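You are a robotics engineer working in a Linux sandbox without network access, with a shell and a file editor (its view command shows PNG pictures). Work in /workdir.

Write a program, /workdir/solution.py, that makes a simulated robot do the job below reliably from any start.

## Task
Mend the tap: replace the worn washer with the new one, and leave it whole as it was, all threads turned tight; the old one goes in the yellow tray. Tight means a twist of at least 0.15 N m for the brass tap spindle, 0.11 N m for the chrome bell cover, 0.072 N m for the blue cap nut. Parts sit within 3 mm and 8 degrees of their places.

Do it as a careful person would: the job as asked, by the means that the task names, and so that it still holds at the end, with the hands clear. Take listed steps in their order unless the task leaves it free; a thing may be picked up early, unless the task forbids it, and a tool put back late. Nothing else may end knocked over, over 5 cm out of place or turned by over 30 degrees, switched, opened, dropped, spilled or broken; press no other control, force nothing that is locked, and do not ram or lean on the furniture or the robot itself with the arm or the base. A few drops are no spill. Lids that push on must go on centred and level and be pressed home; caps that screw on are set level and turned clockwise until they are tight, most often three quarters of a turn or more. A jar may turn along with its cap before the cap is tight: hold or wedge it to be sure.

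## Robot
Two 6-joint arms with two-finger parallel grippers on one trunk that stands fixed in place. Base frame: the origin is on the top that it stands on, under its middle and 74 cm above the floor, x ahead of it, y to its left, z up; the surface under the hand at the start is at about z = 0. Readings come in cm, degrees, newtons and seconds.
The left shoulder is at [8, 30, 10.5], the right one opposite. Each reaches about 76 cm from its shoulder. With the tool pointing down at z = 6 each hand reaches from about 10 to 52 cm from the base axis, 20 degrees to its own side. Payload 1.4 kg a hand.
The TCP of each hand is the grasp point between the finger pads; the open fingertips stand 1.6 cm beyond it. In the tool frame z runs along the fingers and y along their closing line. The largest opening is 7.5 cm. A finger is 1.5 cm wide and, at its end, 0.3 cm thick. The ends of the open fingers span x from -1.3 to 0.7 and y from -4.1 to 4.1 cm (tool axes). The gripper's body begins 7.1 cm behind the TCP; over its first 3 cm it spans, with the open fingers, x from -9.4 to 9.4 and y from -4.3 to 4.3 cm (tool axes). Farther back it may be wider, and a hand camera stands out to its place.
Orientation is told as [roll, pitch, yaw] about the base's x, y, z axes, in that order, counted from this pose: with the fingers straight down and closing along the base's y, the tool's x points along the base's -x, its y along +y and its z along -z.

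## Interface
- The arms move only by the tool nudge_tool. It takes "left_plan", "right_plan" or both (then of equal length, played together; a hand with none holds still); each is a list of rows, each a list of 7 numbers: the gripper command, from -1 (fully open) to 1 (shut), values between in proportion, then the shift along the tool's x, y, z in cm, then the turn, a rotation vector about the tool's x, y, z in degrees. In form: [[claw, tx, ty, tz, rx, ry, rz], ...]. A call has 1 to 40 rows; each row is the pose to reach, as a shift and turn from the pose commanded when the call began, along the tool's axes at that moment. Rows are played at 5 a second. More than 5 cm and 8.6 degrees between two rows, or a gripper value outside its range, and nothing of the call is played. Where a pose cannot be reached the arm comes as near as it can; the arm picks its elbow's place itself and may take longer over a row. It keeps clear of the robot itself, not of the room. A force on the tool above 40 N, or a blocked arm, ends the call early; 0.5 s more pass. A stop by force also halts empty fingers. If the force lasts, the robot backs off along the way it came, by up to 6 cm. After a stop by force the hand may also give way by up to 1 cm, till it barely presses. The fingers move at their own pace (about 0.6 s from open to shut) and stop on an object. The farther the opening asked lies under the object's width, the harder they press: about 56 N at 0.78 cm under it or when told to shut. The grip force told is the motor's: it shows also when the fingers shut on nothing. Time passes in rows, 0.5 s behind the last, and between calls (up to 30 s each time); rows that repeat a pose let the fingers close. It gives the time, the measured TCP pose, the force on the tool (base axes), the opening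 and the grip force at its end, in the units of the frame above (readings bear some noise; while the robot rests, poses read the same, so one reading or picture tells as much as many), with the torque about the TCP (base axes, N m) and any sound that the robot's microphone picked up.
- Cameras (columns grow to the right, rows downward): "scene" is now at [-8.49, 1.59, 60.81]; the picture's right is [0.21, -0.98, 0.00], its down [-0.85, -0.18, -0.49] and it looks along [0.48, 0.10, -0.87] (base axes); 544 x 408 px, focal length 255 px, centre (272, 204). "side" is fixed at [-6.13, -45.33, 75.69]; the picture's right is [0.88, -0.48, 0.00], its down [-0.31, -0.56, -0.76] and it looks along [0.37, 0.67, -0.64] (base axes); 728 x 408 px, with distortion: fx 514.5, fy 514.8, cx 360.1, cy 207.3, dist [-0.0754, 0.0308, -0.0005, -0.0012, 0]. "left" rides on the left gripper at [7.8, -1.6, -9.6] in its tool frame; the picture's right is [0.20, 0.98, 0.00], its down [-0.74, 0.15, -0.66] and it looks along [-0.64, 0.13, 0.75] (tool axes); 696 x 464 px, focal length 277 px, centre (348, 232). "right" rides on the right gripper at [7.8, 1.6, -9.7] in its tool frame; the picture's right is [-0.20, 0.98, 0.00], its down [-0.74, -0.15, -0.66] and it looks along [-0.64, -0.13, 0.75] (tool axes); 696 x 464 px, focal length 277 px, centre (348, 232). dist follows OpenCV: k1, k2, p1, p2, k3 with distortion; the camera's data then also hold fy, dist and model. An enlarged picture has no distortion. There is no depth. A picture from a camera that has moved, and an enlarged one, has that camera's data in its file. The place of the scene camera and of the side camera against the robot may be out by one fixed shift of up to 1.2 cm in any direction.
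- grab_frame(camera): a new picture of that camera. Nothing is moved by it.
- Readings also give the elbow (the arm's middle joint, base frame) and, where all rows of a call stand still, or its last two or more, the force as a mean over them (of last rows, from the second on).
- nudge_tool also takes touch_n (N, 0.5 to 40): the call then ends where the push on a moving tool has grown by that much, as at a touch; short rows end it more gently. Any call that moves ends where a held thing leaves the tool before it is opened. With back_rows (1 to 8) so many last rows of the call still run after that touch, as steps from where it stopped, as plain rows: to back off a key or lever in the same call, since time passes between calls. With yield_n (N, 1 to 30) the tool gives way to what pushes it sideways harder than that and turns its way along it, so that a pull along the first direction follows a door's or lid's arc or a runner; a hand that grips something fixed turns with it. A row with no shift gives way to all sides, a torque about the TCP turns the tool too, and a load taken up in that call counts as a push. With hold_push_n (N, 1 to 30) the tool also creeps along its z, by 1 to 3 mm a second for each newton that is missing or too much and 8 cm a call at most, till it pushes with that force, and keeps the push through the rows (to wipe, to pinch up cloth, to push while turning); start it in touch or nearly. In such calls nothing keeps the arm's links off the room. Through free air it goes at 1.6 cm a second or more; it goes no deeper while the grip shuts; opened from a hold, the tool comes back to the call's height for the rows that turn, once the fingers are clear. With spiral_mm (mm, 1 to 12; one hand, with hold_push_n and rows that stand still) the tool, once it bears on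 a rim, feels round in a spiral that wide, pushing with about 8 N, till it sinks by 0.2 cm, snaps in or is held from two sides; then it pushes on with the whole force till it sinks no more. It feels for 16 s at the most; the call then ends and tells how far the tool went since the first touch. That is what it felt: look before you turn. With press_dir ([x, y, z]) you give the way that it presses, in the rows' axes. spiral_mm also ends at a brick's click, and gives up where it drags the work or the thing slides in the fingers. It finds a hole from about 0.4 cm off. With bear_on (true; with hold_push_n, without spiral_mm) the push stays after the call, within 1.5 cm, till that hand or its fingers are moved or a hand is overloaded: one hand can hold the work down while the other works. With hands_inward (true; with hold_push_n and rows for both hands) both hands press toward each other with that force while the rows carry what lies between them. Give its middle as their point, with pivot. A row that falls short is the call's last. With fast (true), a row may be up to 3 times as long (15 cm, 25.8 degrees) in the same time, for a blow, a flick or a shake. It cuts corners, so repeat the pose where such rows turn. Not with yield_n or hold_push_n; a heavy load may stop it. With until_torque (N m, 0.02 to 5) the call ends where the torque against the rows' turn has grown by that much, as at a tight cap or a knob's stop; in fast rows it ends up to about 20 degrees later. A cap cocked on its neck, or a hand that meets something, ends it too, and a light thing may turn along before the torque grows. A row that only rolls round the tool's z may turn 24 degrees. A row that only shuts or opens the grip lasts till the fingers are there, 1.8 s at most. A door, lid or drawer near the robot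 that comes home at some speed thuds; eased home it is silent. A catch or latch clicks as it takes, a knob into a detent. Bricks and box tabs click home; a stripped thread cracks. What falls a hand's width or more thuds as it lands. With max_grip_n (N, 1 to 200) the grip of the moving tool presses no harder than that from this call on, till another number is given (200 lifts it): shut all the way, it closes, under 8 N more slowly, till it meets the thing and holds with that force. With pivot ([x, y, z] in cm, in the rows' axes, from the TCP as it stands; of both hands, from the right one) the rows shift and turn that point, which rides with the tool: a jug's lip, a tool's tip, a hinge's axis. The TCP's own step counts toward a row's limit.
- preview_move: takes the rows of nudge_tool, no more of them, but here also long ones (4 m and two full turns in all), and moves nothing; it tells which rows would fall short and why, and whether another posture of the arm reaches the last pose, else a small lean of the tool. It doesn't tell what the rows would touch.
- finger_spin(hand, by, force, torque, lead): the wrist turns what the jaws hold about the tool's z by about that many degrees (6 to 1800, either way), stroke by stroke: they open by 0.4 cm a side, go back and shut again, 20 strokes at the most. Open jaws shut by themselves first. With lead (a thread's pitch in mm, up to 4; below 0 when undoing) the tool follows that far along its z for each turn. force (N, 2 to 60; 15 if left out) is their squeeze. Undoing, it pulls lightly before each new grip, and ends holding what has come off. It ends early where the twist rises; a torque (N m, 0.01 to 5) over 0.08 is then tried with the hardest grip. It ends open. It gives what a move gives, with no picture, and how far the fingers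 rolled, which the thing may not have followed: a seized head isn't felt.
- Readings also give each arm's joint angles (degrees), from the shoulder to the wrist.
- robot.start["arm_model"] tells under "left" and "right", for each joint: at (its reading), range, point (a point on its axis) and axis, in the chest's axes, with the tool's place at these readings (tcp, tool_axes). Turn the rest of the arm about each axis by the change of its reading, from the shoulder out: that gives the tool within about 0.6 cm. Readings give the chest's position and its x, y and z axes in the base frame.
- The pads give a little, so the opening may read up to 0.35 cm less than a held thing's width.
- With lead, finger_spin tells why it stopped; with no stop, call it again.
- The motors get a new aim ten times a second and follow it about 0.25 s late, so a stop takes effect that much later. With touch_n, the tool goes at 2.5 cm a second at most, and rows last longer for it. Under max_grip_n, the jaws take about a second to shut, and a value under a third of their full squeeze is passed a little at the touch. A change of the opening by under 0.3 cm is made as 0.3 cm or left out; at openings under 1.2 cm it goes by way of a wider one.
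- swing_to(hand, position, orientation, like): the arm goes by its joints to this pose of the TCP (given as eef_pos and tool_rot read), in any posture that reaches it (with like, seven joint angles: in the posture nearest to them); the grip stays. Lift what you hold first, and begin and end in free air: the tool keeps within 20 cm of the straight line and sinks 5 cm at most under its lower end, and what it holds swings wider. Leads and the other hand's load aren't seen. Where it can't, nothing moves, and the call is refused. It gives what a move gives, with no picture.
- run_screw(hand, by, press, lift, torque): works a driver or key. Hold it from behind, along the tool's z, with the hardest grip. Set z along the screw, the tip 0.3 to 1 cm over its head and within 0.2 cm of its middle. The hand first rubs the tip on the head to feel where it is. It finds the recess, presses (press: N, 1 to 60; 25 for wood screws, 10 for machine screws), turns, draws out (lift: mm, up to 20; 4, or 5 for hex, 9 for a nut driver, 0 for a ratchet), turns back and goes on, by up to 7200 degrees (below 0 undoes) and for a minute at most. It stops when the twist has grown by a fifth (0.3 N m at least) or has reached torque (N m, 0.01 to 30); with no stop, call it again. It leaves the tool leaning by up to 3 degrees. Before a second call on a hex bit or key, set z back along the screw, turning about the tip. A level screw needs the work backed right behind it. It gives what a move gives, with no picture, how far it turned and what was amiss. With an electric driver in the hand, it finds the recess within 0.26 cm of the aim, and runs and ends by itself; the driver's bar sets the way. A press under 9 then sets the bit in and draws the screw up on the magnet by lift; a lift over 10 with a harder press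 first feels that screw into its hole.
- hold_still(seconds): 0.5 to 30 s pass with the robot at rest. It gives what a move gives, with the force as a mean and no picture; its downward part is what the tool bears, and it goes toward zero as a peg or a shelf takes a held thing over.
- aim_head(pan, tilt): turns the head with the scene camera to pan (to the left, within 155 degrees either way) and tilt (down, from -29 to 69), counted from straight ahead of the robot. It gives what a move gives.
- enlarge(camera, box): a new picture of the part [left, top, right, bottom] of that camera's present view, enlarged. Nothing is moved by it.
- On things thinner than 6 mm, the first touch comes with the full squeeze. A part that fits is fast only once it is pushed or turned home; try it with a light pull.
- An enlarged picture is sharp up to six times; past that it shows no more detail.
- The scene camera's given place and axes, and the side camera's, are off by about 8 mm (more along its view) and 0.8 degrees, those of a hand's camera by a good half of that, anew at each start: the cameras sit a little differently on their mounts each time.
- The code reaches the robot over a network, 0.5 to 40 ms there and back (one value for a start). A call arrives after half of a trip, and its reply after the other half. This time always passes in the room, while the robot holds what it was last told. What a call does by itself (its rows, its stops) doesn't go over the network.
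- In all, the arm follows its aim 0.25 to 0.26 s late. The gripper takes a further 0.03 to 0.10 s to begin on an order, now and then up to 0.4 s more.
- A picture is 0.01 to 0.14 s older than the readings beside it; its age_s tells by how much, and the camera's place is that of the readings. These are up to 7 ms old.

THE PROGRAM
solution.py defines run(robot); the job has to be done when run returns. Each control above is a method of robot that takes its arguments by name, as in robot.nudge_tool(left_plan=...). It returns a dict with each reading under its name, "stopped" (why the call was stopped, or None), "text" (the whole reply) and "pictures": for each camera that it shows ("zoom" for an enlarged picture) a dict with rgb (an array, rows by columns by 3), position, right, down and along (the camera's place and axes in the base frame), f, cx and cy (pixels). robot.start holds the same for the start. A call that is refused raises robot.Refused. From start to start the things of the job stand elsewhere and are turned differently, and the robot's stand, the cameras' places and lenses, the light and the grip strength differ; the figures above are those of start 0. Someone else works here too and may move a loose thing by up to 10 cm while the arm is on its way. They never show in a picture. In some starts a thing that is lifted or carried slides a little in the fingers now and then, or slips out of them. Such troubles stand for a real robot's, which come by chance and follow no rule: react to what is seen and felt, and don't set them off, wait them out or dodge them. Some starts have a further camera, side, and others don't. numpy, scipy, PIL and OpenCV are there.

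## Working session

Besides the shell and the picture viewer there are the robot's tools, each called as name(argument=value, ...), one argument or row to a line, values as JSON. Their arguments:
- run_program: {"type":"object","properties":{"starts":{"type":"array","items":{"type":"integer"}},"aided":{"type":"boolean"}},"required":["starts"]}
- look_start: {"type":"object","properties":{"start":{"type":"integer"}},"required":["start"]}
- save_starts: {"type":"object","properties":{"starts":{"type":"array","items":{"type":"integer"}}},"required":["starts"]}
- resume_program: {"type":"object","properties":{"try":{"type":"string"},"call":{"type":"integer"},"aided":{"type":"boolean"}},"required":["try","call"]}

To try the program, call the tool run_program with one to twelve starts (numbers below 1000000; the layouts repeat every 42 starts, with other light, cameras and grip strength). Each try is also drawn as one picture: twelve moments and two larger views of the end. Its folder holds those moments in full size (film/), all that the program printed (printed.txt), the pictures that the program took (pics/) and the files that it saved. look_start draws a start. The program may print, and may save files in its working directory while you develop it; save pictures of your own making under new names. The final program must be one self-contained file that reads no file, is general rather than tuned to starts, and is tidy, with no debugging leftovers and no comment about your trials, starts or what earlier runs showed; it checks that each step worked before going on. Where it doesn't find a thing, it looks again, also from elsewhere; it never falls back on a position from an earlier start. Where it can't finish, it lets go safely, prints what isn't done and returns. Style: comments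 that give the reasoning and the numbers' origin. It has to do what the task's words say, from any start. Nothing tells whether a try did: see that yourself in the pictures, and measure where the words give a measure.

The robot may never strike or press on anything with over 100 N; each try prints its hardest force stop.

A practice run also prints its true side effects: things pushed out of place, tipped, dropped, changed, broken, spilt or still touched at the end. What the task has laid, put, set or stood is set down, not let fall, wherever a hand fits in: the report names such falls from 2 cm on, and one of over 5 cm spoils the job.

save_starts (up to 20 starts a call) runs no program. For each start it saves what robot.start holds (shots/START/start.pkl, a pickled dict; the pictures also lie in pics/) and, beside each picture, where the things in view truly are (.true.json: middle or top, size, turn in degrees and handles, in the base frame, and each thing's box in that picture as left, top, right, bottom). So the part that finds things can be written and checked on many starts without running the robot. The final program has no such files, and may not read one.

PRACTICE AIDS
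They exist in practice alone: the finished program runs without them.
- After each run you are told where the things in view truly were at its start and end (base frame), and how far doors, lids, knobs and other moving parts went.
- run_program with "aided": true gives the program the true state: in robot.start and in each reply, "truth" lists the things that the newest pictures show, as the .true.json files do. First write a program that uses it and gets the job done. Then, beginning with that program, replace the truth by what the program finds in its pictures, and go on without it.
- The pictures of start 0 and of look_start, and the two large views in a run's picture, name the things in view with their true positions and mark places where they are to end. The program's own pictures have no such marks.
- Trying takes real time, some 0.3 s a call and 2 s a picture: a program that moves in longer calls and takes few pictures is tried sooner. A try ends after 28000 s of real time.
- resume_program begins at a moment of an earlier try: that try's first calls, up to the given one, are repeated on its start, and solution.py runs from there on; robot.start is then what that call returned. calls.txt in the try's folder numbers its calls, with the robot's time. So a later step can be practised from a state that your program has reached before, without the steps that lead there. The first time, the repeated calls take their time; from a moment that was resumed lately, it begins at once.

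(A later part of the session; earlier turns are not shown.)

```bash
cd /workdir; mkdir -p v; python3 -c "
import cv2, numpy as np, json
for g in range(0,42,6):
    ims=[cv2.imread(f'shots/{s}/pics/000_scene.png') for s in range(g,g+6)]
    im=np.vstack([np.hstack(ims[:3]),np.hstack(ims[3:])])
    cv2.imwrite(f'v/scene{g}.png',im)
for s in (3,5,6,9,11,12,14,20,29,30,31,36):
    t=json.load(open(f'shots/{s}/pics/000_scene.true.json'))['things']
    print(s,[ (x['name'],x.get('centre'),x.get('size')) for x in t if x['name'] not in ('tap in its holder','new washer','grey parts tray','yellow tray','tap leaflet','chrome cross handle','chrome bell cover','blue cap nut','canilla scrap')])
for s in range(42):
    t=json.load(open(f'shots/{s}/pics/000_scene.true.json'))['things']
    print(s,[ (x['size'],x.get('yaw'),x.get('foot_top_z')) for x in t if x['name'] in ('new washer','chrome cross handle','chrome bell cover','blue cap nut')])
"
```

```text
3 [('brass tap spindle', [24.6, 8.9, 10.2], [2.4, 2.8, 7.6])]
5 [('brass tap spindle', [26.9, 2.2, 10.2], [2.4, 2.8, 7.6])]
6 [('brass tap spindle', [29.3, 15.6, 10.2], [2.4, 2.8, 7.6])]
9 [('brass tap spindle', [18.8, 5.2, 10.2], [2.4, 2.8, 7.6])]
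11 [('brass tap spindle', [41.0, 17.0, 10.2], [2.4, 2.8, 7.6])]
12 [('brass tap spindle', [21.3, 10.9, 10.2], [2.4, 2.8, 7.6])]
14 [('brass tap spindle', [34.7, 6.8, 10.2], [2.4, 2.8, 7.6])]
20 [('brass tap spindle', [30.9, 10.1, 10.2], [2.4, 2.8, 7.6])]
29 [('brass tap spindle', [35.2, 19.9, 10.2], [2.4, 2.8, 7.6])]
30 [('brass tap spindle', [40.1, 17.5, 10.2], [2.4, 2.8, 7.6])]
31 [('brass tap spindle', [38.5, 19.0, 10.2], [2.4, 2.8, 7.6])]
36 [('brass tap spindle', [40.3, 19.6, 10.2], [2.4, 2.8, 7.6])]
0 [([1.9, 1.9, 3.4], -91.0, [0.5, 3.9]), ([5.8, 5.8, 1.2], -120.0, [12.1, 13.3]), ([4.4, 4.4, 4.7], -120.0, [6.2, 10.9]), ([2.1, 2.1, 1.8], -120.0, [13.3, 15.1])]
1 [([1.9, 1.9, 3.4], -73.0, [0.5, 3.9]), ([5.8, 5.8, 1.2], -108.0, [12.1, 13.3]), ([4.4, 4.4, 4.7], -108.0, [6.2, 10.9]), ([2.1, 2.1, 1.8], -108.0, [13.3, 15.1])]
2 [([1.9, 1.9, 3.4], -67.0, [0.5, 3.9]), ([5.8, 5.8, 1.2], -95.0, [12.1, 13.3]), ([4.4, 4.4, 4.7], -95.0, [6.2, 10.9]), ([2.1, 2.1, 1.8], -95.0, [13.3, 15.1])]
3 [([1.9, 1.9, 3.4], -87.0, [0.5, 3.9]), ([5.8, 5.8, 1.2], -104.0, [12.1, 13.3]), ([4.4, 4.4, 4.7], -104.0, [6.2, 10.9]), ([2.1, 2.1, 1.8], -104.0, [13.3, 15.1])]
4 [([1.9, 1.9, 3.4], -78.0, [0.5, 3.9]), ([5.8, 5.8, 1.2], -130.0, [12.1, 13.3]), ([4.4, 4.4, 4.7], -130.0, [6.2, 10.9]), ([2.1, 2.1, 1.8], -130.0, [13.3, 15.1])]
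5 [([1.9, 1.9, 3.4], -94.0, [0.5, 3.9]), ([5.8, 5.8, 1.2], -104.0, [12.1, 13.3]), ([4.4, 4.4, 4.7], -104.0, [6.2, 10.9]), ([2.1, 2.1, 1.8], -104.0, [13.3, 15.1])]
6 [([1.9, 1.9, 3.4], -89.0, [0.5, 3.9]), ([5.8, 5.8, 1.2], -96.0, [12.1, 13.3]), ([4.4, 4.4, 4.7], -96.0, [6.2, 10.9]), ([2.1, 2.1, 1.8], -96.0, [13.3, 15.1])]
7 [([1.9, 1.9, 3.4], -83.0, [0.5, 3.9]), ([5.8, 5.8, 1.2], -95.0, [12.1, 13.3]), ([4.4, 4.4, 4.7], -95.0, [6.2, 10.9]), ([2.1, 2.1, 1.8], -95.0, [13.3, 15.1])]
8 [([1.9, 1.9, 3.4], -90.0, [0.5, 3.9]), ([5.8, 5.8, 1.2], -128.0, [12.1, 13.3]), ([4.4, 4.4, 4.7], -128.0, [6.2, 10.9]), ([2.1, 2.1, 1.8], -128.0, [13.3, 15.1])]
9 [([1.9, 1.9, 3.4], -86.0, [0.5, 3.9]), ([5.8, 5.8, 1.2], -77.0, [12.1, 13.3]), ([4.4, 4.4, 4.7], -77.0, [6.2, 10.9]), ([2.1, 2.1, 1.8], -77.0, [13.3, 15.1])]
10 [([1.9, 1.9, 3.4], -80.0, [0.5, 3.9]), ([5.8, 5.8, 1.2], -148.0, [12.1, 13.3]), ([4.4, 4.4, 4.7], -148.0, [6.2, 10.9]), ([2.1, 2.1, 1.8], -148.0, [13.3, 15.1])]
11 [([1.9, 1.9, 3.4], -83.0, [0.5, 3.9]), ([5.8, 5.8, 1.2], -47.0, [12.1, 13.3]), ([4.4, 4.4, 4.7], -47.0, [6.2, 10.9]), ([2.1, 2.1, 1.8], -47.0, [13.3, 15.1])]
12 [([1.9, 1.9, 3.4], -90.0, [0.5, 3.9]), ([5.8, 5.8, 1.2], -106.0, [12.1, 13.3]), ([4.4, 4.4, 4.7], -106.0, [6.2, 10.9]), ([2.1, 2.1, 1.8], -106.0, [13.3, 15.1])]
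13 [([1.9, 1.9, 3.4], -133.0, [0.5, 3.9]), ([5.8, 5.8, 1.2], -155.0, [12.1, 13.3]), ([4.4, 4.4, 4.7], -155.0, [6.2, 10.9]), ([2.1, 2.1, 1.8], -155.0, [13.3, 15.1])]
14 [([1.9, 1.9, 3.4], -85.0, [0.5, 3.9]), ([5.8, 5.8, 1.2], -158.0, [12.1, 13.3]), ([4.4, 4.4, 4.7], -158.0, [6.2, 10.9]), ([2.1, 2.1, 1.8], -158.0, [13.3, 15.1])]
15 [([1.9, 1.9, 3.4], -88.0, [0.5, 3.9]), ([5.8, 5.8, 1.2], -112.0, [12.1, 13.3]), ([4.4, 4.4, 4.7], -112.0, [6.2, 10.9]), ([2.1, 2.1, 1.8], -112.0, [13.3, 15.1])]
16 [([1.9, 1.9, 3.4], -94.0, [0.5, 3.9]), ([5.8, 5.8, 1.2], -49.0, [12.1, 13.3]), ([4.4, 4.4, 4.7], -49.0, [6.2, 10.9]), ([2.1, 2.1, 1.8], -49.0, [13.3, 15.1])]
17 [([1.9, 1.9, 3.4], -75.0, [0.5, 3.9]), ([5.8, 5.8, 1.2], -81.0, [12.1, 13.3]), ([4.4, 4.4, 4.7], -81.0, [6.2, 10.9]), ([2.1, 2.1, 1.8], -81.0, [13.3, 15.1])]
18 [([1.9, 1.9, 3.4], -86.0, [0.5, 3.9]), ([5.8, 5.8, 1.2], -94.0, [12.1, 13.3]), ([4.4, 4.4, 4.7], -94.0, [6.2, 10.9]), ([2.1, 2.1, 1.8], -94.0, [13.3, 15.1])]
19 [([1.9, 1.9, 3.4], -76.0, [0.5, 3.9]), ([5.8, 5.8, 1.2], -65.0, [12.1, 13.3]), ([4.4, 4.4, 4.7], -65.0, [6.2, 10.9]), ([2.1, 2.1, 1.8], -65.0, [13.3, 15.1])]
20 [([1.9, 1.9, 3.4], -89.0, [0.5, 3.9]), ([5.8, 5.8, 1.2], -90.0, [12.1, 13.3]), ([4.4, 4.4, 4.7], -90.0, [6.2, 10.9]), ([2.1, 2.1, 1.8], -90.0, [13.3, 15.1])]
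21 [([1.9, 1.9, 3.4], -81.0, [0.5, 3.9]), ([5.8, 5.8, 1.2], -103.0, [12.1, 13.3]), ([4.4, 4.4, 4.7], -103.0, [6.2, 10.9]), ([2.1, 2.1, 1.8], -103.0, [13.3, 15.1])]
22 [([1.9, 1.9, 3.4], -73.0, [0.5, 3.9]), ([5.8, 5.8, 1.2], -72.0, [12.1, 13.3]), ([4.4, 4.4, 4.7], -72.0, [6.2, 10.9]), ([2.1, 2.1, 1.8], -72.0, [13.3, 15.1])]
23 [([1.9, 1.9, 3.4], -90.0, [0.5, 3.9]), ([5.8, 5.8, 1.2], -104.0, [12.1, 13.3]), ([4.4, 4.4, 4.7], -104.0, [6.2, 10.9]), ([2.1, 2.1, 1.8], -104.0, [13.3, 15.1])]
24 [([1.9, 1.9, 3.4], -93.0, [0.5, 3.9]), ([5.8, 5.8, 1.2], -102.0, [12.1, 13.3]), ([4.4, 4.4, 4.7], -102.0, [6.2, 10.9]), ([2.1, 2.1, 1.8], -102.0, [13.3, 15.1])]
25 [([1.9, 1.9, 3.4], -99.0, [0.5, 3.9]), ([5.8, 5.8, 1.2], -63.0, [12.1, 13.3]), ([4.4, 4.4, 4.7], -63.0, [6.2, 10.9]), ([2.1, 2.1, 1.8], -63.0, [13.3, 15.1])]
26 [([1.9, 1.9, 3.4], -85.0, [0.5, 3.9]), ([5.8, 5.8, 1.2], -145.0, [12.1, 13.3]), ([4.4, 4.4, 4.7], -145.0, [6.2, 10.9]), ([2.1, 2.1, 1.8], -145.0, [13.3, 15.1])]
27 [([1.9, 1.9, 3.4], -77.0, [0.5, 3.9]), ([5.8, 5.8, 1.2], -129.0, [12.1, 13.3]), ([4.4, 4.4, 4.7], -129.0, [6.2, 10.9]), ([2.1, 2.1, 1.8], -129.0, [13.3, 15.1])]
28 [([1.9, 1.9, 3.4], -88.0, [0.5, 3.9]), ([5.8, 5.8, 1.2], -95.0, [12.1, 13.3]), ([4.4, 4.4, 4.7], -95.0, [6.2, 10.9]), ([2.1, 2.1, 1.8], -95.0, [13.3, 15.1])]
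29 [([1.9, 1.9, 3.4], -90.0, [0.5, 3.9]), ([5.8, 5.8, 1.2], -94.0, [12.1, 13.3]), ([4.4, 4.4, 4.7], -94.0, [6.2, 10.9]), ([2.1, 2.1, 1.8], -94.0, [13.3, 15.1])]
30 [([1.9, 1.9, 3.4], -89.0, [0.5, 3.9]), ([5.8, 5.8, 1.2], -81.0, [12.1, 13.3]), ([4.4, 4.4, 4.7], -81.0, [6.2, 10.9]), ([2.1, 2.1, 1.8], -81.0, [13.3, 15.1])]
31 [([1.9, 1.9, 3.4], -79.0, [0.5, 3.9]), ([5.8, 5.8, 1.2], -125.0, [12.1, 13.3]), ([4.4, 4.4, 4.7], -125.0, [6.2, 10.9]), ([2.1, 2.1, 1.8], -125.0, [13.3, 15.1])]
32 [([1.9, 1.9, 3.4], -89.0, [0.5, 3.9]), ([5.8, 5.8, 1.2], -52.0, [12.1, 13.3]), ([4.4, 4.4, 4.7], -52.0, [6.2, 10.9]), ([2.1, 2.1, 1.8], -52.0, [13.3, 15.1])]
33 [([1.9, 1.9, 3.4], -83.0, [0.5, 3.9]), ([5.8, 5.8, 1.2], -45.0, [12.1, 13.3]), ([4.4, 4.4, 4.7], -45.0, [6.2, 10.9]), ([2.1, 2.1, 1.8], -45.0, [13.3, 15.1])]
34 [([1.9, 1.9, 3.4], -86.0, [0.5, 3.9]), ([5.8, 5.8, 1.2], -17.0, [12.1, 13.3]), ([4.4, 4.4, 4.7], -17.0, [6.2, 10.9]), ([2.1, 2.1, 1.8], -17.0, [13.3, 15.1])]
35 [([1.9, 1.9, 3.4], -84.0, [0.5, 3.9]), ([5.8, 5.8, 1.2], -64.0, [12.1, 13.3]), ([4.4, 4.4, 4.7], -64.0, [6.2, 10.9]), ([2.1, 2.1, 1.8], -64.0, [13.3, 15.1])]
36 [([1.9, 1.9, 3.4], -90.0, [0.5, 3.9]), ([5.8, 5.8, 1.2], -81.0, [12.1, 13.3]), ([4.4, 4.4, 4.7], -81.0, [6.2, 10.9]), ([2.1, 2.1, 1.8], -81.0, [13.3, 15.1])]
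37 [([1.9, 1.9, 3.4], -88.0, [0.5, 3.9]), ([5.8, 5.8, 1.2], -31.0, [12.1, 13.3]), ([4.4, 4.4, 4.7], -31.0, [6.2, 10.9]), ([2.1, 2.1, 1.8], -31.0, [13.3, 15.1])]
38 [([1.9, 1.9, 3.4], -94.0, [0.5, 3.9]), ([5.8, 5.8, 1.2], -66.0, [12.1, 13.3]), ([4.4, 4.4, 4.7], -66.0, [6.2, 10.9]), ([2.1, 2.1, 1.8], -66.0, [13.3, 15.1])]
39 [([1.9, 1.9, 3.4], -126.0, [0.5, 3.9]), ([5.8, 5.8, 1.2], -114.0, [12.1, 13.3]), ([4.4, 4.4, 4.7], -114.0, [6.2, 10.9]), ([2.1, 2.1, 1.8], -114.0, [13.3, 15.1])]
40 [([1.9, 1.9, 3.4], -81.0, [0.5, 3.9]), ([5.8, 5.8, 1.2], -48.0, [12.1, 13.3]), ([4.4, 4.4, 4.7], -48.0, [6.2, 10.9]), ([2.1, 2.1, 1.8], -48.0, [13.3, 15.1])]
41 [([1.9, 1.9, 3.4], -89.0, [0.5, 3.9]), ([5.8, 5.8, 1.2], -42.0, [12.1, 13.3]), ([4.4, 4.4, 4.7], -42.0, [6.2, 10.9]), ([2.1, 2.1, 1.8], -42.0, [13.3, 15.1])]
```

View /workdir/v/scene0.png

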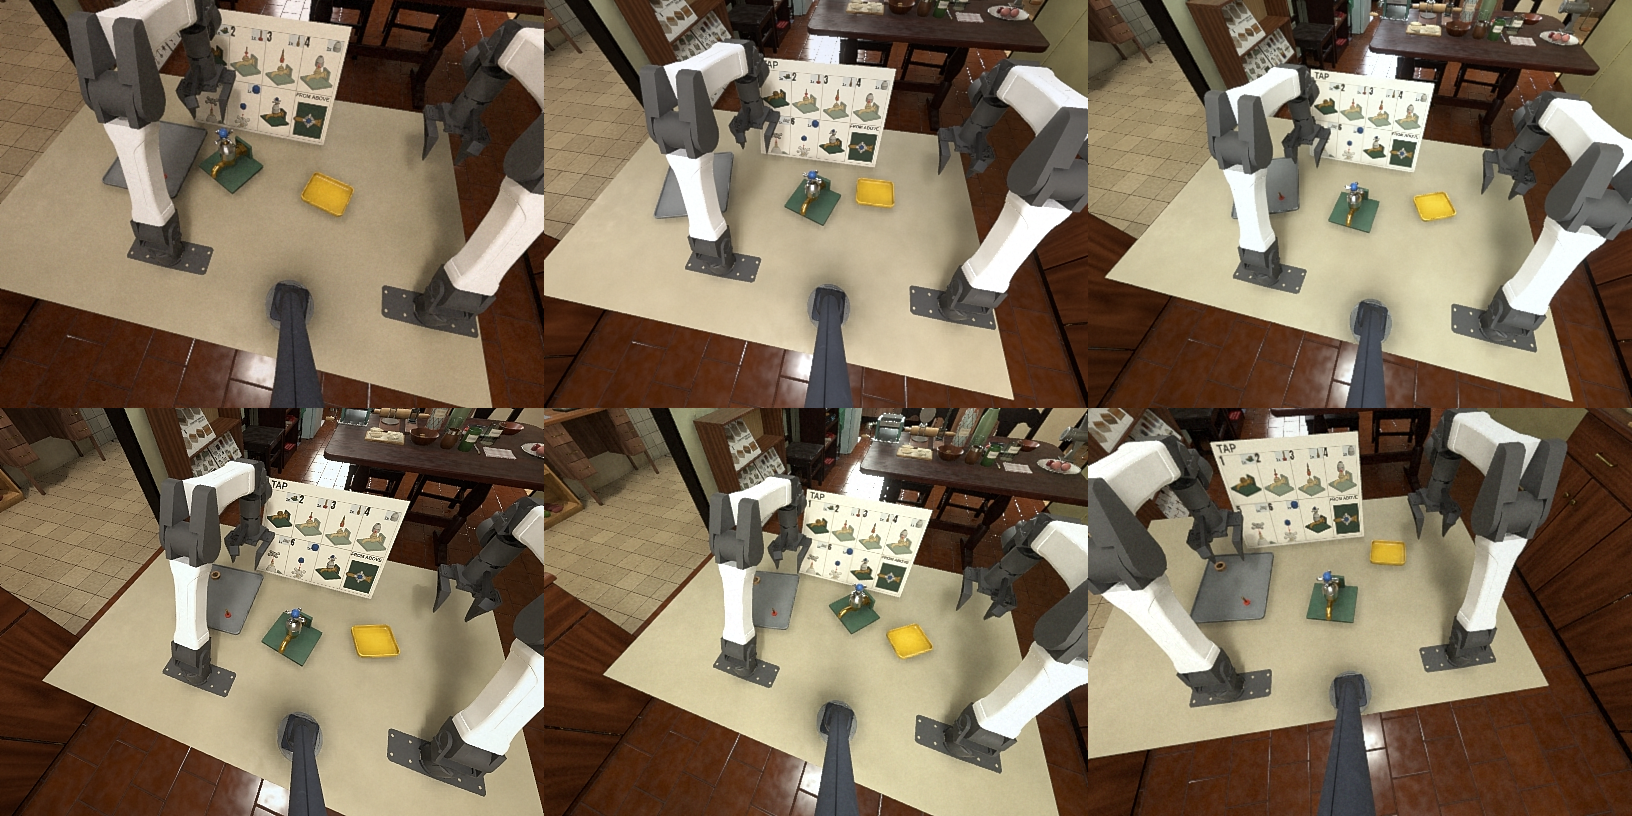

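```bash
cd /workdir; cat shots/5/pics/000_scene.true.json | python3 -c "
import json,sys
for x in json.load(sys.stdin)['things']: print(x)"
cat shots/5/pics/000_side.true.json | python3 -c "
import json,sys
for x in json.load(sys.stdin)['things']: print(x['name'],x.get('box'))"
cat > solution.py <<'E'
def run(robot):
    for box in ([120,20,280,140],[120,25,200,85],[195,20,275,80],[125,75,205,135],[200,70,280,130],[210,150,290,215],[100,140,190,220]):
        r=robot.enlarge(camera='scene',box=box)
        p=r['pictures']['zoom']
        print({k:(v.shape if k=='rgb' else v) for k,v in p.items()})
    print(r['text'])
    print([m for m in dir(robot) if not m.startswith('_')])
    t=robot.start.get('truth')
    print(t)
E
```

```text
{'name': 'tap in its holder', 'centre': [26.8, 2.2, 3.6], 'size': [14.0, 13.3, 7.1], 'yaw': -104.0, 'tilt': 0, 'foot_top_z': [0.0, 7.1], 'box': [218, 167, 270, 215]}
{'name': 'new washer', 'centre': [30.9, 28.3, 2.2], 'size': [1.9, 1.9, 3.4], 'yaw': -94.0, 'tilt': 0, 'foot_top_z': [0.5, 3.9], 'box': [153, 188, 162, 197]}
{'name': 'chrome cross handle', 'centre': [26.9, 2.2, 12.7], 'size': [5.8, 5.8, 1.2], 'yaw': -104.0, 'tilt': 0, 'foot_top_z': [12.1, 13.3], 'box': [228, 162, 251, 182]}
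{'name': 'brass tap spindle', 'centre': [26.9, 2.2, 10.2], 'size': [2.4, 2.8, 7.6], 'yaw': -104.0, 'tilt': 0, 'foot_top_z': [6.4, 14.0]}
{'name': 'chrome bell cover', 'centre': [26.9, 2.2, 8.6], 'size': [4.4, 4.4, 4.7], 'yaw': -104.0, 'tilt': 0, 'foot_top_z': [6.2, 10.9], 'box': [234, 174, 251, 192]}
{'name': 'blue cap nut', 'centre': [26.9, 2.2, 14.2], 'size': [2.1, 2.1, 1.8], 'yaw': -104.0, 'tilt': 0, 'foot_top_z': [13.3, 15.1], 'box': [235, 164, 243, 173]}
{'name': 'canilla scrap', 'top': [44.2, -18.4, 0.4], 'size': [11.4, 9.4], 'yaw': -103.0}
{'name': 'grey parts tray', 'centre': [38.3, 32.8, 0.9], 'size': [22.0, 26.0, 1.7], 'yaw': -94.0, 'tilt': 0, 'foot_top_z': [0.0, 1.7], 'box': [102, 144, 186, 216]}
{'name': 'yellow tray', 'centre': [44.2, -18.4, 0.9], 'size': [12.0, 10.0, 1.8], 'yaw': -103.0, 'tilt': 0, 'foot_top_z': [0.0, 1.8], 'box': [282, 132, 318, 158]}
{'name': 'tap leaflet', 'centre': [63.5, 9.5, 13.3], 'size': [42.0, 19.3, 26.5], 'yaw': -90.0, 'tilt': 0, 'foot_top_z': [0.0, 26.5], 'box': [123, 24, 276, 141]}
tap in its holder [319, 262, 414, 346]
new washer [292, 218, 302, 234]
chrome cross handle [348, 244, 380, 268]
brass tap spindle [361, 262, 368, 266]
chrome bell cover [352, 261, 377, 292]
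blue cap nut [358, 243, 370, 256]
canilla scrap None
grey parts tray [241, 171, 383, 256]
yellow tray [530, 329, 556, 349]
tap leaflet [369, 71, 584, 257]
```

run_program(
  starts=[5],
  aided=true,
)

```text
start 5: the program ran to its end; ended at 0 s after 7 calls; force stops 0; side effects: none; picture: runs/004_start5/film.png
truly, at the start (base frame, cm): tap in its holder middle [26.8, 2.2, 3.6], turned -104.0 degrees; new washer middle [30.9, 28.3, 2.2], turned -94.0 degrees; chrome cross handle middle [26.9, 2.2, 12.7], turned -104.0 degrees; brass tap spindle middle [26.9, 2.2, 10.2], turned -104.0 degrees; chrome bell cover middle [26.9, 2.2, 8.6], turned -104.0 degrees; blue cap nut middle [26.9, 2.2, 14.2], turned -104.0 degrees; canilla scrap top [44.2, -18.4, 0.4], turned -103.0 degrees; grey parts tray middle [38.3, 32.8, 0.9], turned -94.0 degrees; yellow tray middle [44.2, -18.4, 0.9], turned -103.0 degrees; tap leaflet middle [63.5, 9.5, 13.3], turned -90.0 degrees
truly, at the end (base frame, cm): tap in its holder middle [26.8, 2.2, 3.6], turned -104.0 degrees; new washer middle [30.9, 28.3, 2.2], turned -94.0 degrees; chrome cross handle middle [26.9, 2.2, 12.7], turned -104.0 degrees; brass tap spindle middle [26.9, 2.2, 10.2], turned -104.0 degrees; chrome bell cover middle [26.9, 2.2, 8.6], turned -104.0 degrees; blue cap nut middle [26.9, 2.2, 14.2], turned -104.0 degrees; canilla scrap top [44.2, -18.4, 0.4], turned -103.0 degrees; grey parts tray middle [38.3, 32.8, 0.9], turned -94.0 degrees; yellow tray middle [44.2, -18.4, 0.9], turned -103.0 degrees; tap leaflet middle [63.5, 9.5, 13.3], turned -90.0 degrees
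.4723, -0.0703, -0.8786]), 'f': 1485.2, 'cx': 523.6, 'cy': 1251.2, 'age_s': 0.025, 'rgb': (408, 544, 3)}
{'position': array([-8.52, -1.12, 60.71]), 'right': array([-0.1472, -0.9891,  0.    ]), 'down': array([-0.8691,  0.1293, -0.4775]), 'along': array([ 0.4723, -0.0703, -0.8786]), 'f': 1485.2, 'cx': 999.6, 'cy': 877.2, 'age_s': 0.035, 'rgb': (408, 544, 3)}
{'position': array([-8.52, -1.12, 60.71]), 'right': array([-0.1472, -0.9891,  0.    ]), 'down': array([-0.8691,  0.1293, -0.4775]), 'along': array([ 0.4723, -0.0703, -0.8786]), 'f': 1485.2, 'cx': 489.6, 'cy': 911.2, 'age_s': 0.021, 'rgb': (408, 544, 3)}
{'position': array([-8.52, -1.12, 60.71]), 'right': array([-0.1472, -0.9891,  0.    ]), 'down': array([-0.8691,  0.1293, -0.4775]), 'along': array([ 0.4723, -0.0703, -0.8786]), 'f': 1371.0, 'cx': 410.1, 'cy': 339.0, 'age_s': 0.021, 'rgb': (408, 544, 3)}
{'position': array([-8.52, -1.12, 60.71]), 'right': array([-0.1472, -0.9891,  0.    ]), 'down': array([-0.8691,  0.1293, -0.4775]), 'along': array([ 0.4723, -0.0703, -0.8786]), 'f': 1113.9, 'cx': 919.7, 'cy': 326.4, 'age_s': 0.041, 'rgb': (408, 544, 3)}
5.10 times; it has an f, cx and cy of its own
['Refused', 'start']
[{'name': 'tap in its holder', 'centre': [26.8, 2.2, 3.6], 'size': [14.0, 13.3, 7.1], 'yaw': -104.0, 'tilt': 0, 'foot_top_z': [0.0, 7.1]}, {'name': 'new washer', 'centre': [30.9, 28.3, 2.2], 'size': [1.9, 1.9, 3.4], 'yaw': -94.0, 'tilt': 0, 'foot_top_z': [0.5, 3.9]}, {'name': 'chrome cross handle', 'centre': [26.9, 2.2, 12.7], 'size': [5.8, 5.8, 1.2], 'yaw': -104.0, 'tilt': 0, 'foot_top_z': [12.1, 13.3]}, {'name': 'brass tap spindle', 'centre': [26.9, 2.2, 10.2], 'size': [2.4, 2.8, 7.6], 'yaw': -104.0, 'tilt': 0, 'foot_top_z': [6.4, 14.0]}, {'name': 'chrome bell cover', 'centre': [26.9, 2.2, 8.6], 'size':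 [4.4, 4.4, 4.7], 'yaw': -104.0, 'tilt': 0, 'foot_top_z': [6.2, 10.9]}, {'name': 'blue cap nut', 'centre': [26.9, 2.2, 14.2], 'size': [2.1, 2.1, 1.8], 'yaw': -104.0, 'tilt': 0, 'foot_top_z': [13.3, 15.1]}, {'name': 'canilla scrap', 'top': [44.2, -18.4, 0.4], 'size': [11.4, 9.4], 'yaw': -103.0}, {'name': 'grey parts tray', 'centre': [38.3, 32.8, 0.9], 'size': [22.0, 26.0, 1.7], 'yaw': -94.0, 'tilt': 0, 'foot_top_z': [0.0, 1.7]}, {'name': 'yellow tray', 'centre': [44.2, -18.4, 0.9], 'size': [12.0, 10.0, 1.8], 'yaw': -103.0, 'tilt': 0, 'foot_top_z': [0.0, 1.8]}, {'name': 'tap leaflet', 'centre': [63.5, 9.5, 13.3], 'size': [42.0, 19.3, 26.5], 'yaw': -90.0, 'tilt': 0, 'foot_top_z': [0.0, 26.5]}]
```

```bash
cd /workdir; ls -R runs/004_start5 | head -50; cat runs/004_start5/calls.txt; python3 -c "
import cv2,glob,numpy as np
fs=sorted(glob.glob('runs/004_start5/pics/*zoom*.png'))
print(fs)
ims=[cv2.imread(f) for f in fs]
im=np.vstack([np.hstack([ims[1],ims[2]]),np.hstack([ims[3],ims[4]])])
cv2.imwrite('v/a.png',cv2.resize(im,None,fx=1.5,fy=1.5,interpolation=cv2.INTER_CUBIC))
cv2.imwrite('v/b.png',cv2.resize(np.hstack([ims[5],ims[6]]),None,fx=1.5,fy=1.5,interpolation=cv2.INTER_CUBIC))
"
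```

```text
runs/004_start5:
calls.txt
film
film.png
pics
printed.txt
solution.py

runs/004_start5/film:
00_0s.png
01_0s.png
02_0s.png
03_0s.png
04_0s.png
05_0s.png
06_0s.png
07_0s.png
08_0s.png
09_0s.png
10_0s.png
11_0s.png

runs/004_start5/pics:
000_left.json
000_left.png
000_right.json
000_right.png
000_scene.json
000_scene.png
000_side.json
000_side.png
001_zoom.json
001_zoom.png
002_zoom.json
002_zoom.png
003_zoom.json
003_zoom.png
004_zoom.json
004_zoom.png
005_zoom.json
005_zoom.png
006_zoom.json
006_zoom.png
007_zoom.json
007_zoom.png
1 0.1 s enlarge
2 0.1 s enlarge
3 0.1 s enlarge
4 0.1 s enlarge
5 0.1 s enlarge
6 0.1 s enlarge
7 0.1 s enlarge
['runs/004_start5/pics/001_zoom.png', 'runs/004_start5/pics/002_zoom.png', 'runs/004_start5/pics/003_zoom.png', 'runs/004_start5/pics/004_zoom.png', 'runs/004_start5/pics/005_zoom.png', 'runs/004_start5/pics/006_zoom.png', 'runs/004_start5/pics/007_zoom.png']
```

View /workdir/v/a.png

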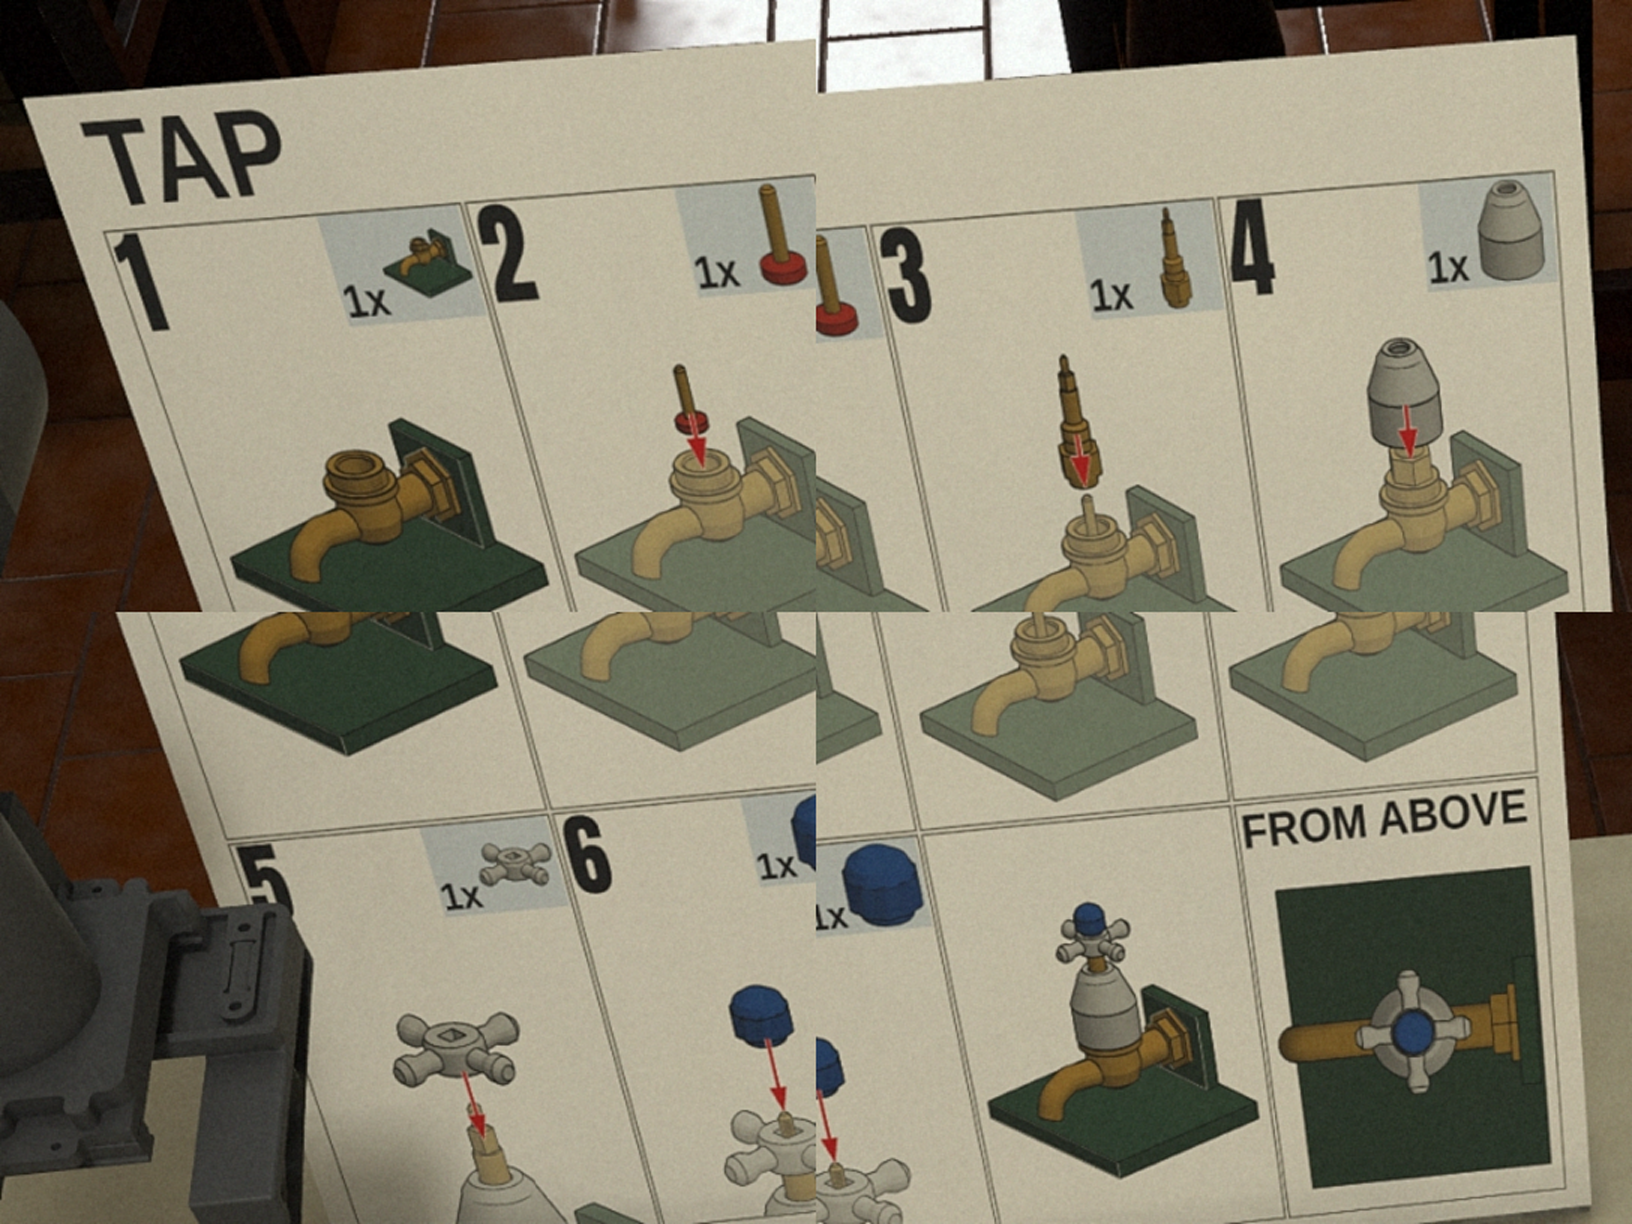

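View /workdir/v/b.png

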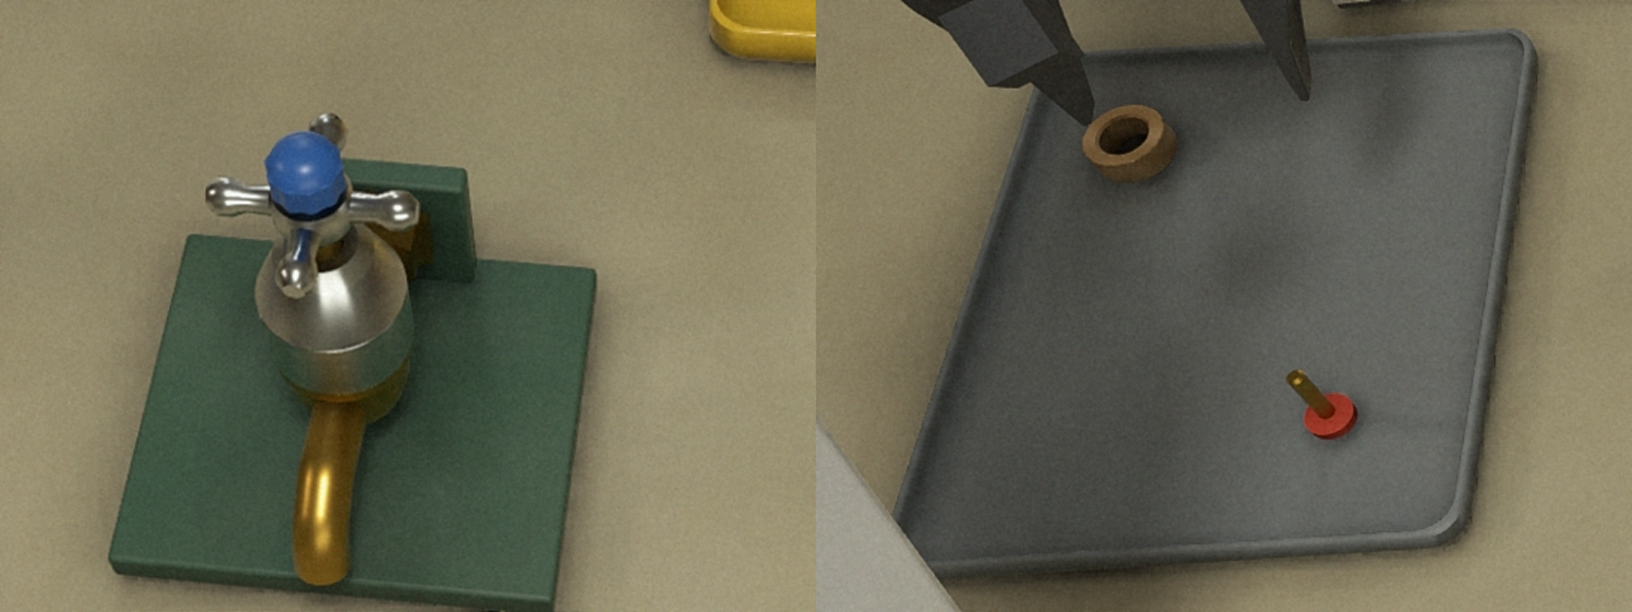

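```bash
cd /workdir; mkdir -p dev; cat > dev/base.py <<'E'
import numpy as np, cv2, json, pickle, time
from scipy.spatial.transform import Rotation as Rot
from scipy.optimize import least_squares
np.set_printoptions(precision=2, suppress=True, linewidth=160)
DOWN = np.diag([-1.0, 1.0, -1.0])
def rot(v): return Rot.from_rotvec(np.asarray(v, float), degrees=True).as_matrix()
def rotvec(R): return Rot.from_matrix(R).as_rotvec(degrees=True)
def from_rpy(rpy): return Rot.from_euler('xyz', rpy, degrees=True).as_matrix() @ DOWN
def to_rpy(R): return Rot.from_matrix(R @ DOWN).as_euler('xyz', degrees=True)
def tool_R(yaw, lean): return rot([0,0,yaw]) @ rot([0,-lean,0]) @ DOWN
class Kin:
    def __init__(s, model, chest):
        s.at=np.array(model['at']); s.rng=np.array(model['range']); s.pt=np.array(model['point'])+chest
        s.ax=np.array(model['axis']); s.tcp=np.array(model['tcp'])+chest; s.R=np.array(model['tool_axes']).T
        s.free=[0,1,3,4,5,6]
    def fk(s,q):
        p,R=s.tcp.copy(),s.R.copy()
        for j in s.free[::-1]:
            Q=rot(s.ax[j]/np.linalg.norm(s.ax[j])*(q[j]-s.at[j])); p=Q@(p-s.pt[j])+s.pt[j]; R=Q@R
        return p,R
    def ik(s,p,R,q0=None,margin=0):
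        q=np.array(s.at if q0 is None else q0,float)
        lo,hi=s.rng[s.free,0]+margin,s.rng[s.free,1]-margin
        def res(x):
            q[s.free]=x; a,B=s.fk(q); return np.r_[a-p,0.3*rotvec(B@R.T)]
        r=least_squares(res,np.clip(q[s.free],lo+.01,hi-.01),bounds=(lo,hi))
        q[s.free]=r.x
        return q,np.linalg.norm(r.fun)
E
cat > dev/reach.py <<'E'
from base import *
d=pickle.load(open('../shots/0/start.pkl','rb'))
K=Kin(d['arm_model']['left'],np.array(d['chest position']))
for r in (20,25,30,35,38,41,44):
    o=[]
    for z in (8,15,17,19,22):
        for lean in range(0,60,2):
            q,e=K.ik(np.array([6+r,30,z]),tool_R(0,lean),margin=2)
            if e<0.05: break
        o.append((z,lean))
    print(r,o)
L=[]
for s in range(42):
    t={x['name']:x for x in json.load(open(f'../shots/{s}/pics/000_scene.true.json'))['things']}
    f=lambda n,y: round(float(np.hypot(t[n]['centre'][0]-6,t[n]['centre'][1]-y)),1)
    print(s,'tap',f('blue cap nut',30),f('blue cap nut',-30),'new',f('new washer',30),'yel',f('yellow tray',30),end=' || ' if s%2==0 else '\n')
E
cd dev; python3 reach.py; cd ..; python3 -c "
import cv2, numpy as np
ims=[cv2.imread(f'shots/{s}/pics/000_scene.png') for s in (8,10,13,18,26,29,33,34,39)]
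cv2.imwrite('v/a.png',np.vstack([np.hstack(ims[i:i+3]) for i in (0,3,6)]))"
```

```text
20 [(8, 0), (15, 0), (17, 0), (19, 6), (22, 16)]
25 [(8, 0), (15, 0), (17, 0), (19, 6), (22, 14)]
30 [(8, 0), (15, 0), (17, 2), (19, 8), (22, 14)]
35 [(8, 0), (15, 2), (17, 6), (19, 10), (22, 16)]
38 [(8, 0), (15, 6), (17, 10), (19, 12), (22, 18)]
41 [(8, 0), (15, 10), (17, 12), (19, 16), (22, 20)]
44 [(8, 4), (15, 12), (17, 16), (19, 20), (22, 24)]
0 tap 28.3 59.9 new 22.6 yel 42.7 || 1 tap 31.4 46.3 new 23.1 yel 50.2
2 tap 31.3 48.6 new 26.3 yel 55.4 || 3 tap 28.1 43.1 new 19.8 yel 51.3
4 tap 40.1 45.3 new 20.4 yel 52.3 || 5 tap 34.8 38.4 new 25.0 yel 61.7
6 tap 27.4 51.2 new 20.8 yel 43.2 || 7 tap 26.6 51.6 new 25.5 yel 49.7
8 tap 38.7 33.3 new 25.1 yel 62.8 || 9 tap 27.9 37.5 new 20.9 yel 53.2
10 tap 27.4 35.8 new 20.7 yel 57.9 || 11 tap 37.3 58.6 new 29.1 yel 50.0
12 tap 24.5 43.7 new 21.2 yel 45.2 || 13 tap 39.6 50.2 new 38.3 yel 42.7
14 tap 36.9 46.7 new 25.6 yel 49.8 || 15 tap 26.7 41.2 new 19.2 yel 59.3
16 tap 38.2 52.2 new 24.1 yel 47.2 || 17 tap 21.9 51.6 new 22.0 yel 43.3
18 tap 29.3 51.4 new 17.4 yel 36.3 || 19 tap 33.0 46.0 new 25.1 yel 52.3
20 tap 31.9 47.2 new 26.5 yel 54.0 || 21 tap 28.8 46.1 new 22.5 yel 47.0
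22 tap 30.2 42.9 new 24.6 yel 54.8 || 23 tap 37.2 52.8 new 24.3 yel 56.5
24 tap 29.8 45.6 new 20.2 yel 53.8 || 25 tap 30.0 52.6 new 25.7 yel 46.0
26 tap 40.3 44.7 new 24.8 yel 59.7 || 27 tap 42.4 39.0 new 20.1 yel 59.5
28 tap 41.2 52.5 new 26.1 yel 49.7 || 29 tap 30.9 57.8 new 15.0 yel 39.0
30 tap 36.3 58.5 new 25.3 yel 39.5 || 31 tap 34.3 58.8 new 26.4 yel 50.1
32 tap 37.1 49.7 new 20.7 yel 54.7 || 33 tap 22.7 50.4 new 26.3 yel 52.1
34 tap 29.3 41.5 new 17.9 yel 52.7 || 35 tap 37.1 53.2 new 24.8 yel 53.6
36 tap 35.8 60.3 new 28.9 yel 43.8 || 37 tap 39.1 53.8 new 26.4 yel 50.5
38 tap 35.7 46.9 new 19.8 yel 58.0 || 39 tap 35.3 46.0 new 39.3 yel 38.5
40 tap 28.8 41.6 new 20.5 yel 51.5 || 41 tap 31.0 54.3 new 27.6 yel 50.7
```

View /workdir/v/a.png

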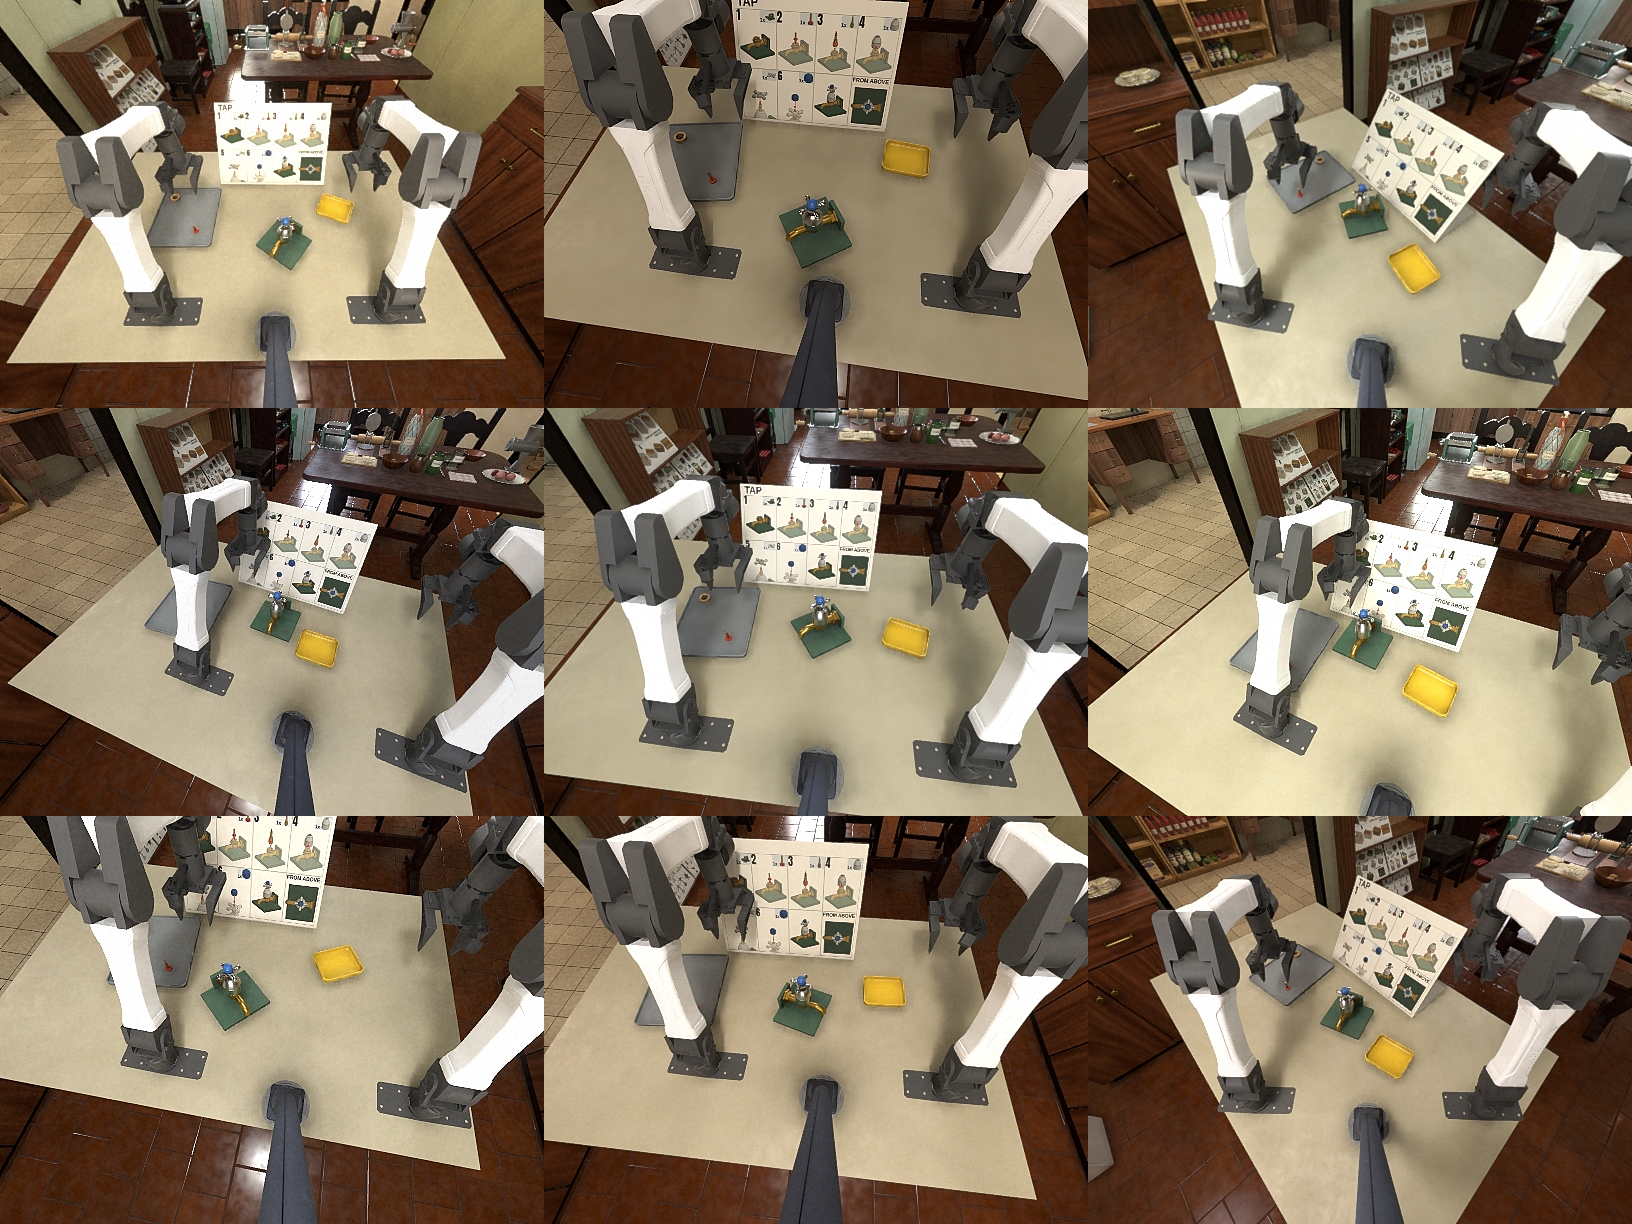

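```bash
cd /workdir; cat > dev/arm0.py <<'E'
class Arm:
    def __init__(s, robot, side):
        s.robot, s.side = robot, side
        s.r = robot.start
        s.claw=-1.0
        s.cp, s.cR = s.pose()
        s.axis=np.array([6.0, 30.0 if side=='left' else -30.0])
    def pose(s):
        return np.array(s.r[s.side+'_eef_pos']), from_rpy(s.r[s.side+'_tool_rot'])
    def play(s, poses, claw=None, **kw):
        if claw is not None: s.claw=claw
        rows=[[s.claw,*(s.cR.T@(p-s.cp)),*rotvec(s.cR.T@R)] for p,R in poses]
        s.r=s.robot.nudge_tool(**{s.side+'_plan':[[float(x) for x in r] for r in rows]},**kw)
        s.cp,s.cR=poses[-1]
        if s.r['stopped']:
            print('STOP',s.r['stopped']); s.cp,s.cR=s.pose()
        return s.r
    def line(s,p,R,step=3.0,turn=7,hold=1,**kw):
        p=np.array(p,float); w=rotvec(R@s.cR.T)
        n=int(max(1,np.ceil(np.linalg.norm(p-s.cp)/step),np.ceil(np.linalg.norm(w)/turn)))
        P=[(s.cp+(p-s.cp)*k/n, rot(w*k/n)@s.cR) for k in range(1,n+1)]+[(p,R)]*hold
        for i in range(0,len(P),40): s.play(P[i:i+40],**kw)
        return s.r
    def show(s,tag=''):
        p,R=s.pose()
        print(tag,'t',s.r['time_s'],'p',p,'err',p-s.cp,'rot err',rotvec(R@s.cR.T),'F',s.r[s.side+'_contact_force'],'M',s.r[s.side+'_moment'],'w',s.r[s.side+'_grip_width'],'gf',s.r[s.side+'_grasp_force'],'q',s.r[s.side+'_joint angles'])
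    def bearing(s,p): return np.degrees(np.arctan2(p[1]-s.axis[1],p[0]-s.axis[0]))
def truth(r,name):
    for t in r['truth']:
        if t['name']==name: return t
E
cat > dev/e1.py <<'E'
def run(robot):
    L=Arm(robot,'left')
    c=np.array(truth(robot.start,'blue cap nut')['centre'])
    y=L.bearing(c)
    L.line(L.cp+[0,0,7],tool_R(0,20)); L.show('up')
    print(L.r['text']); print(L.r.keys(), L.r['pictures'].keys())
    L.line([c[0],c[1],20],tool_R(y,20)); L.show('over')
    robot.grab_frame(camera='left')
    L.line([c[0],c[1],17.5],tool_R(y,20)); L.show('over')
    r=robot.grab_frame(camera='left'); print(r['text'],r.keys())
    for ax in range(3):
        for d in (0.1,0.1,0.1,0.1,0.1,0.1,-0.1,-0.1,-0.1,-0.1,-0.1,-0.1):
            p=L.cp.copy(); p[ax]+=d
            L.line(p,L.cR,hold=0); L.show('step %d %.1f'%(ax,d))
    for dy in (-40,40):
        L.line([c[0],c[1],17.5],tool_R(y+dy,20)); L.show('yaw')
        robot.grab_frame(camera='left')
    u=np.array([np.cos(np.radians(y)),np.sin(np.radians(y)),0])
    L.line([c[0],c[1],20]-6*u,tool_R(y,45)); L.show('lean')
    L.line([c[0],c[1],10]-7*u,tool_R(y,45)); L.show('lean')
    robot.grab_frame(camera='left')
    print(robot.preview_move(left_plan=[[-1,0,0,-30,0,0,0]])['text'])
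E
cat dev/base.py dev/arm0.py dev/e1.py > solution.py
```

```text
(no output)
```

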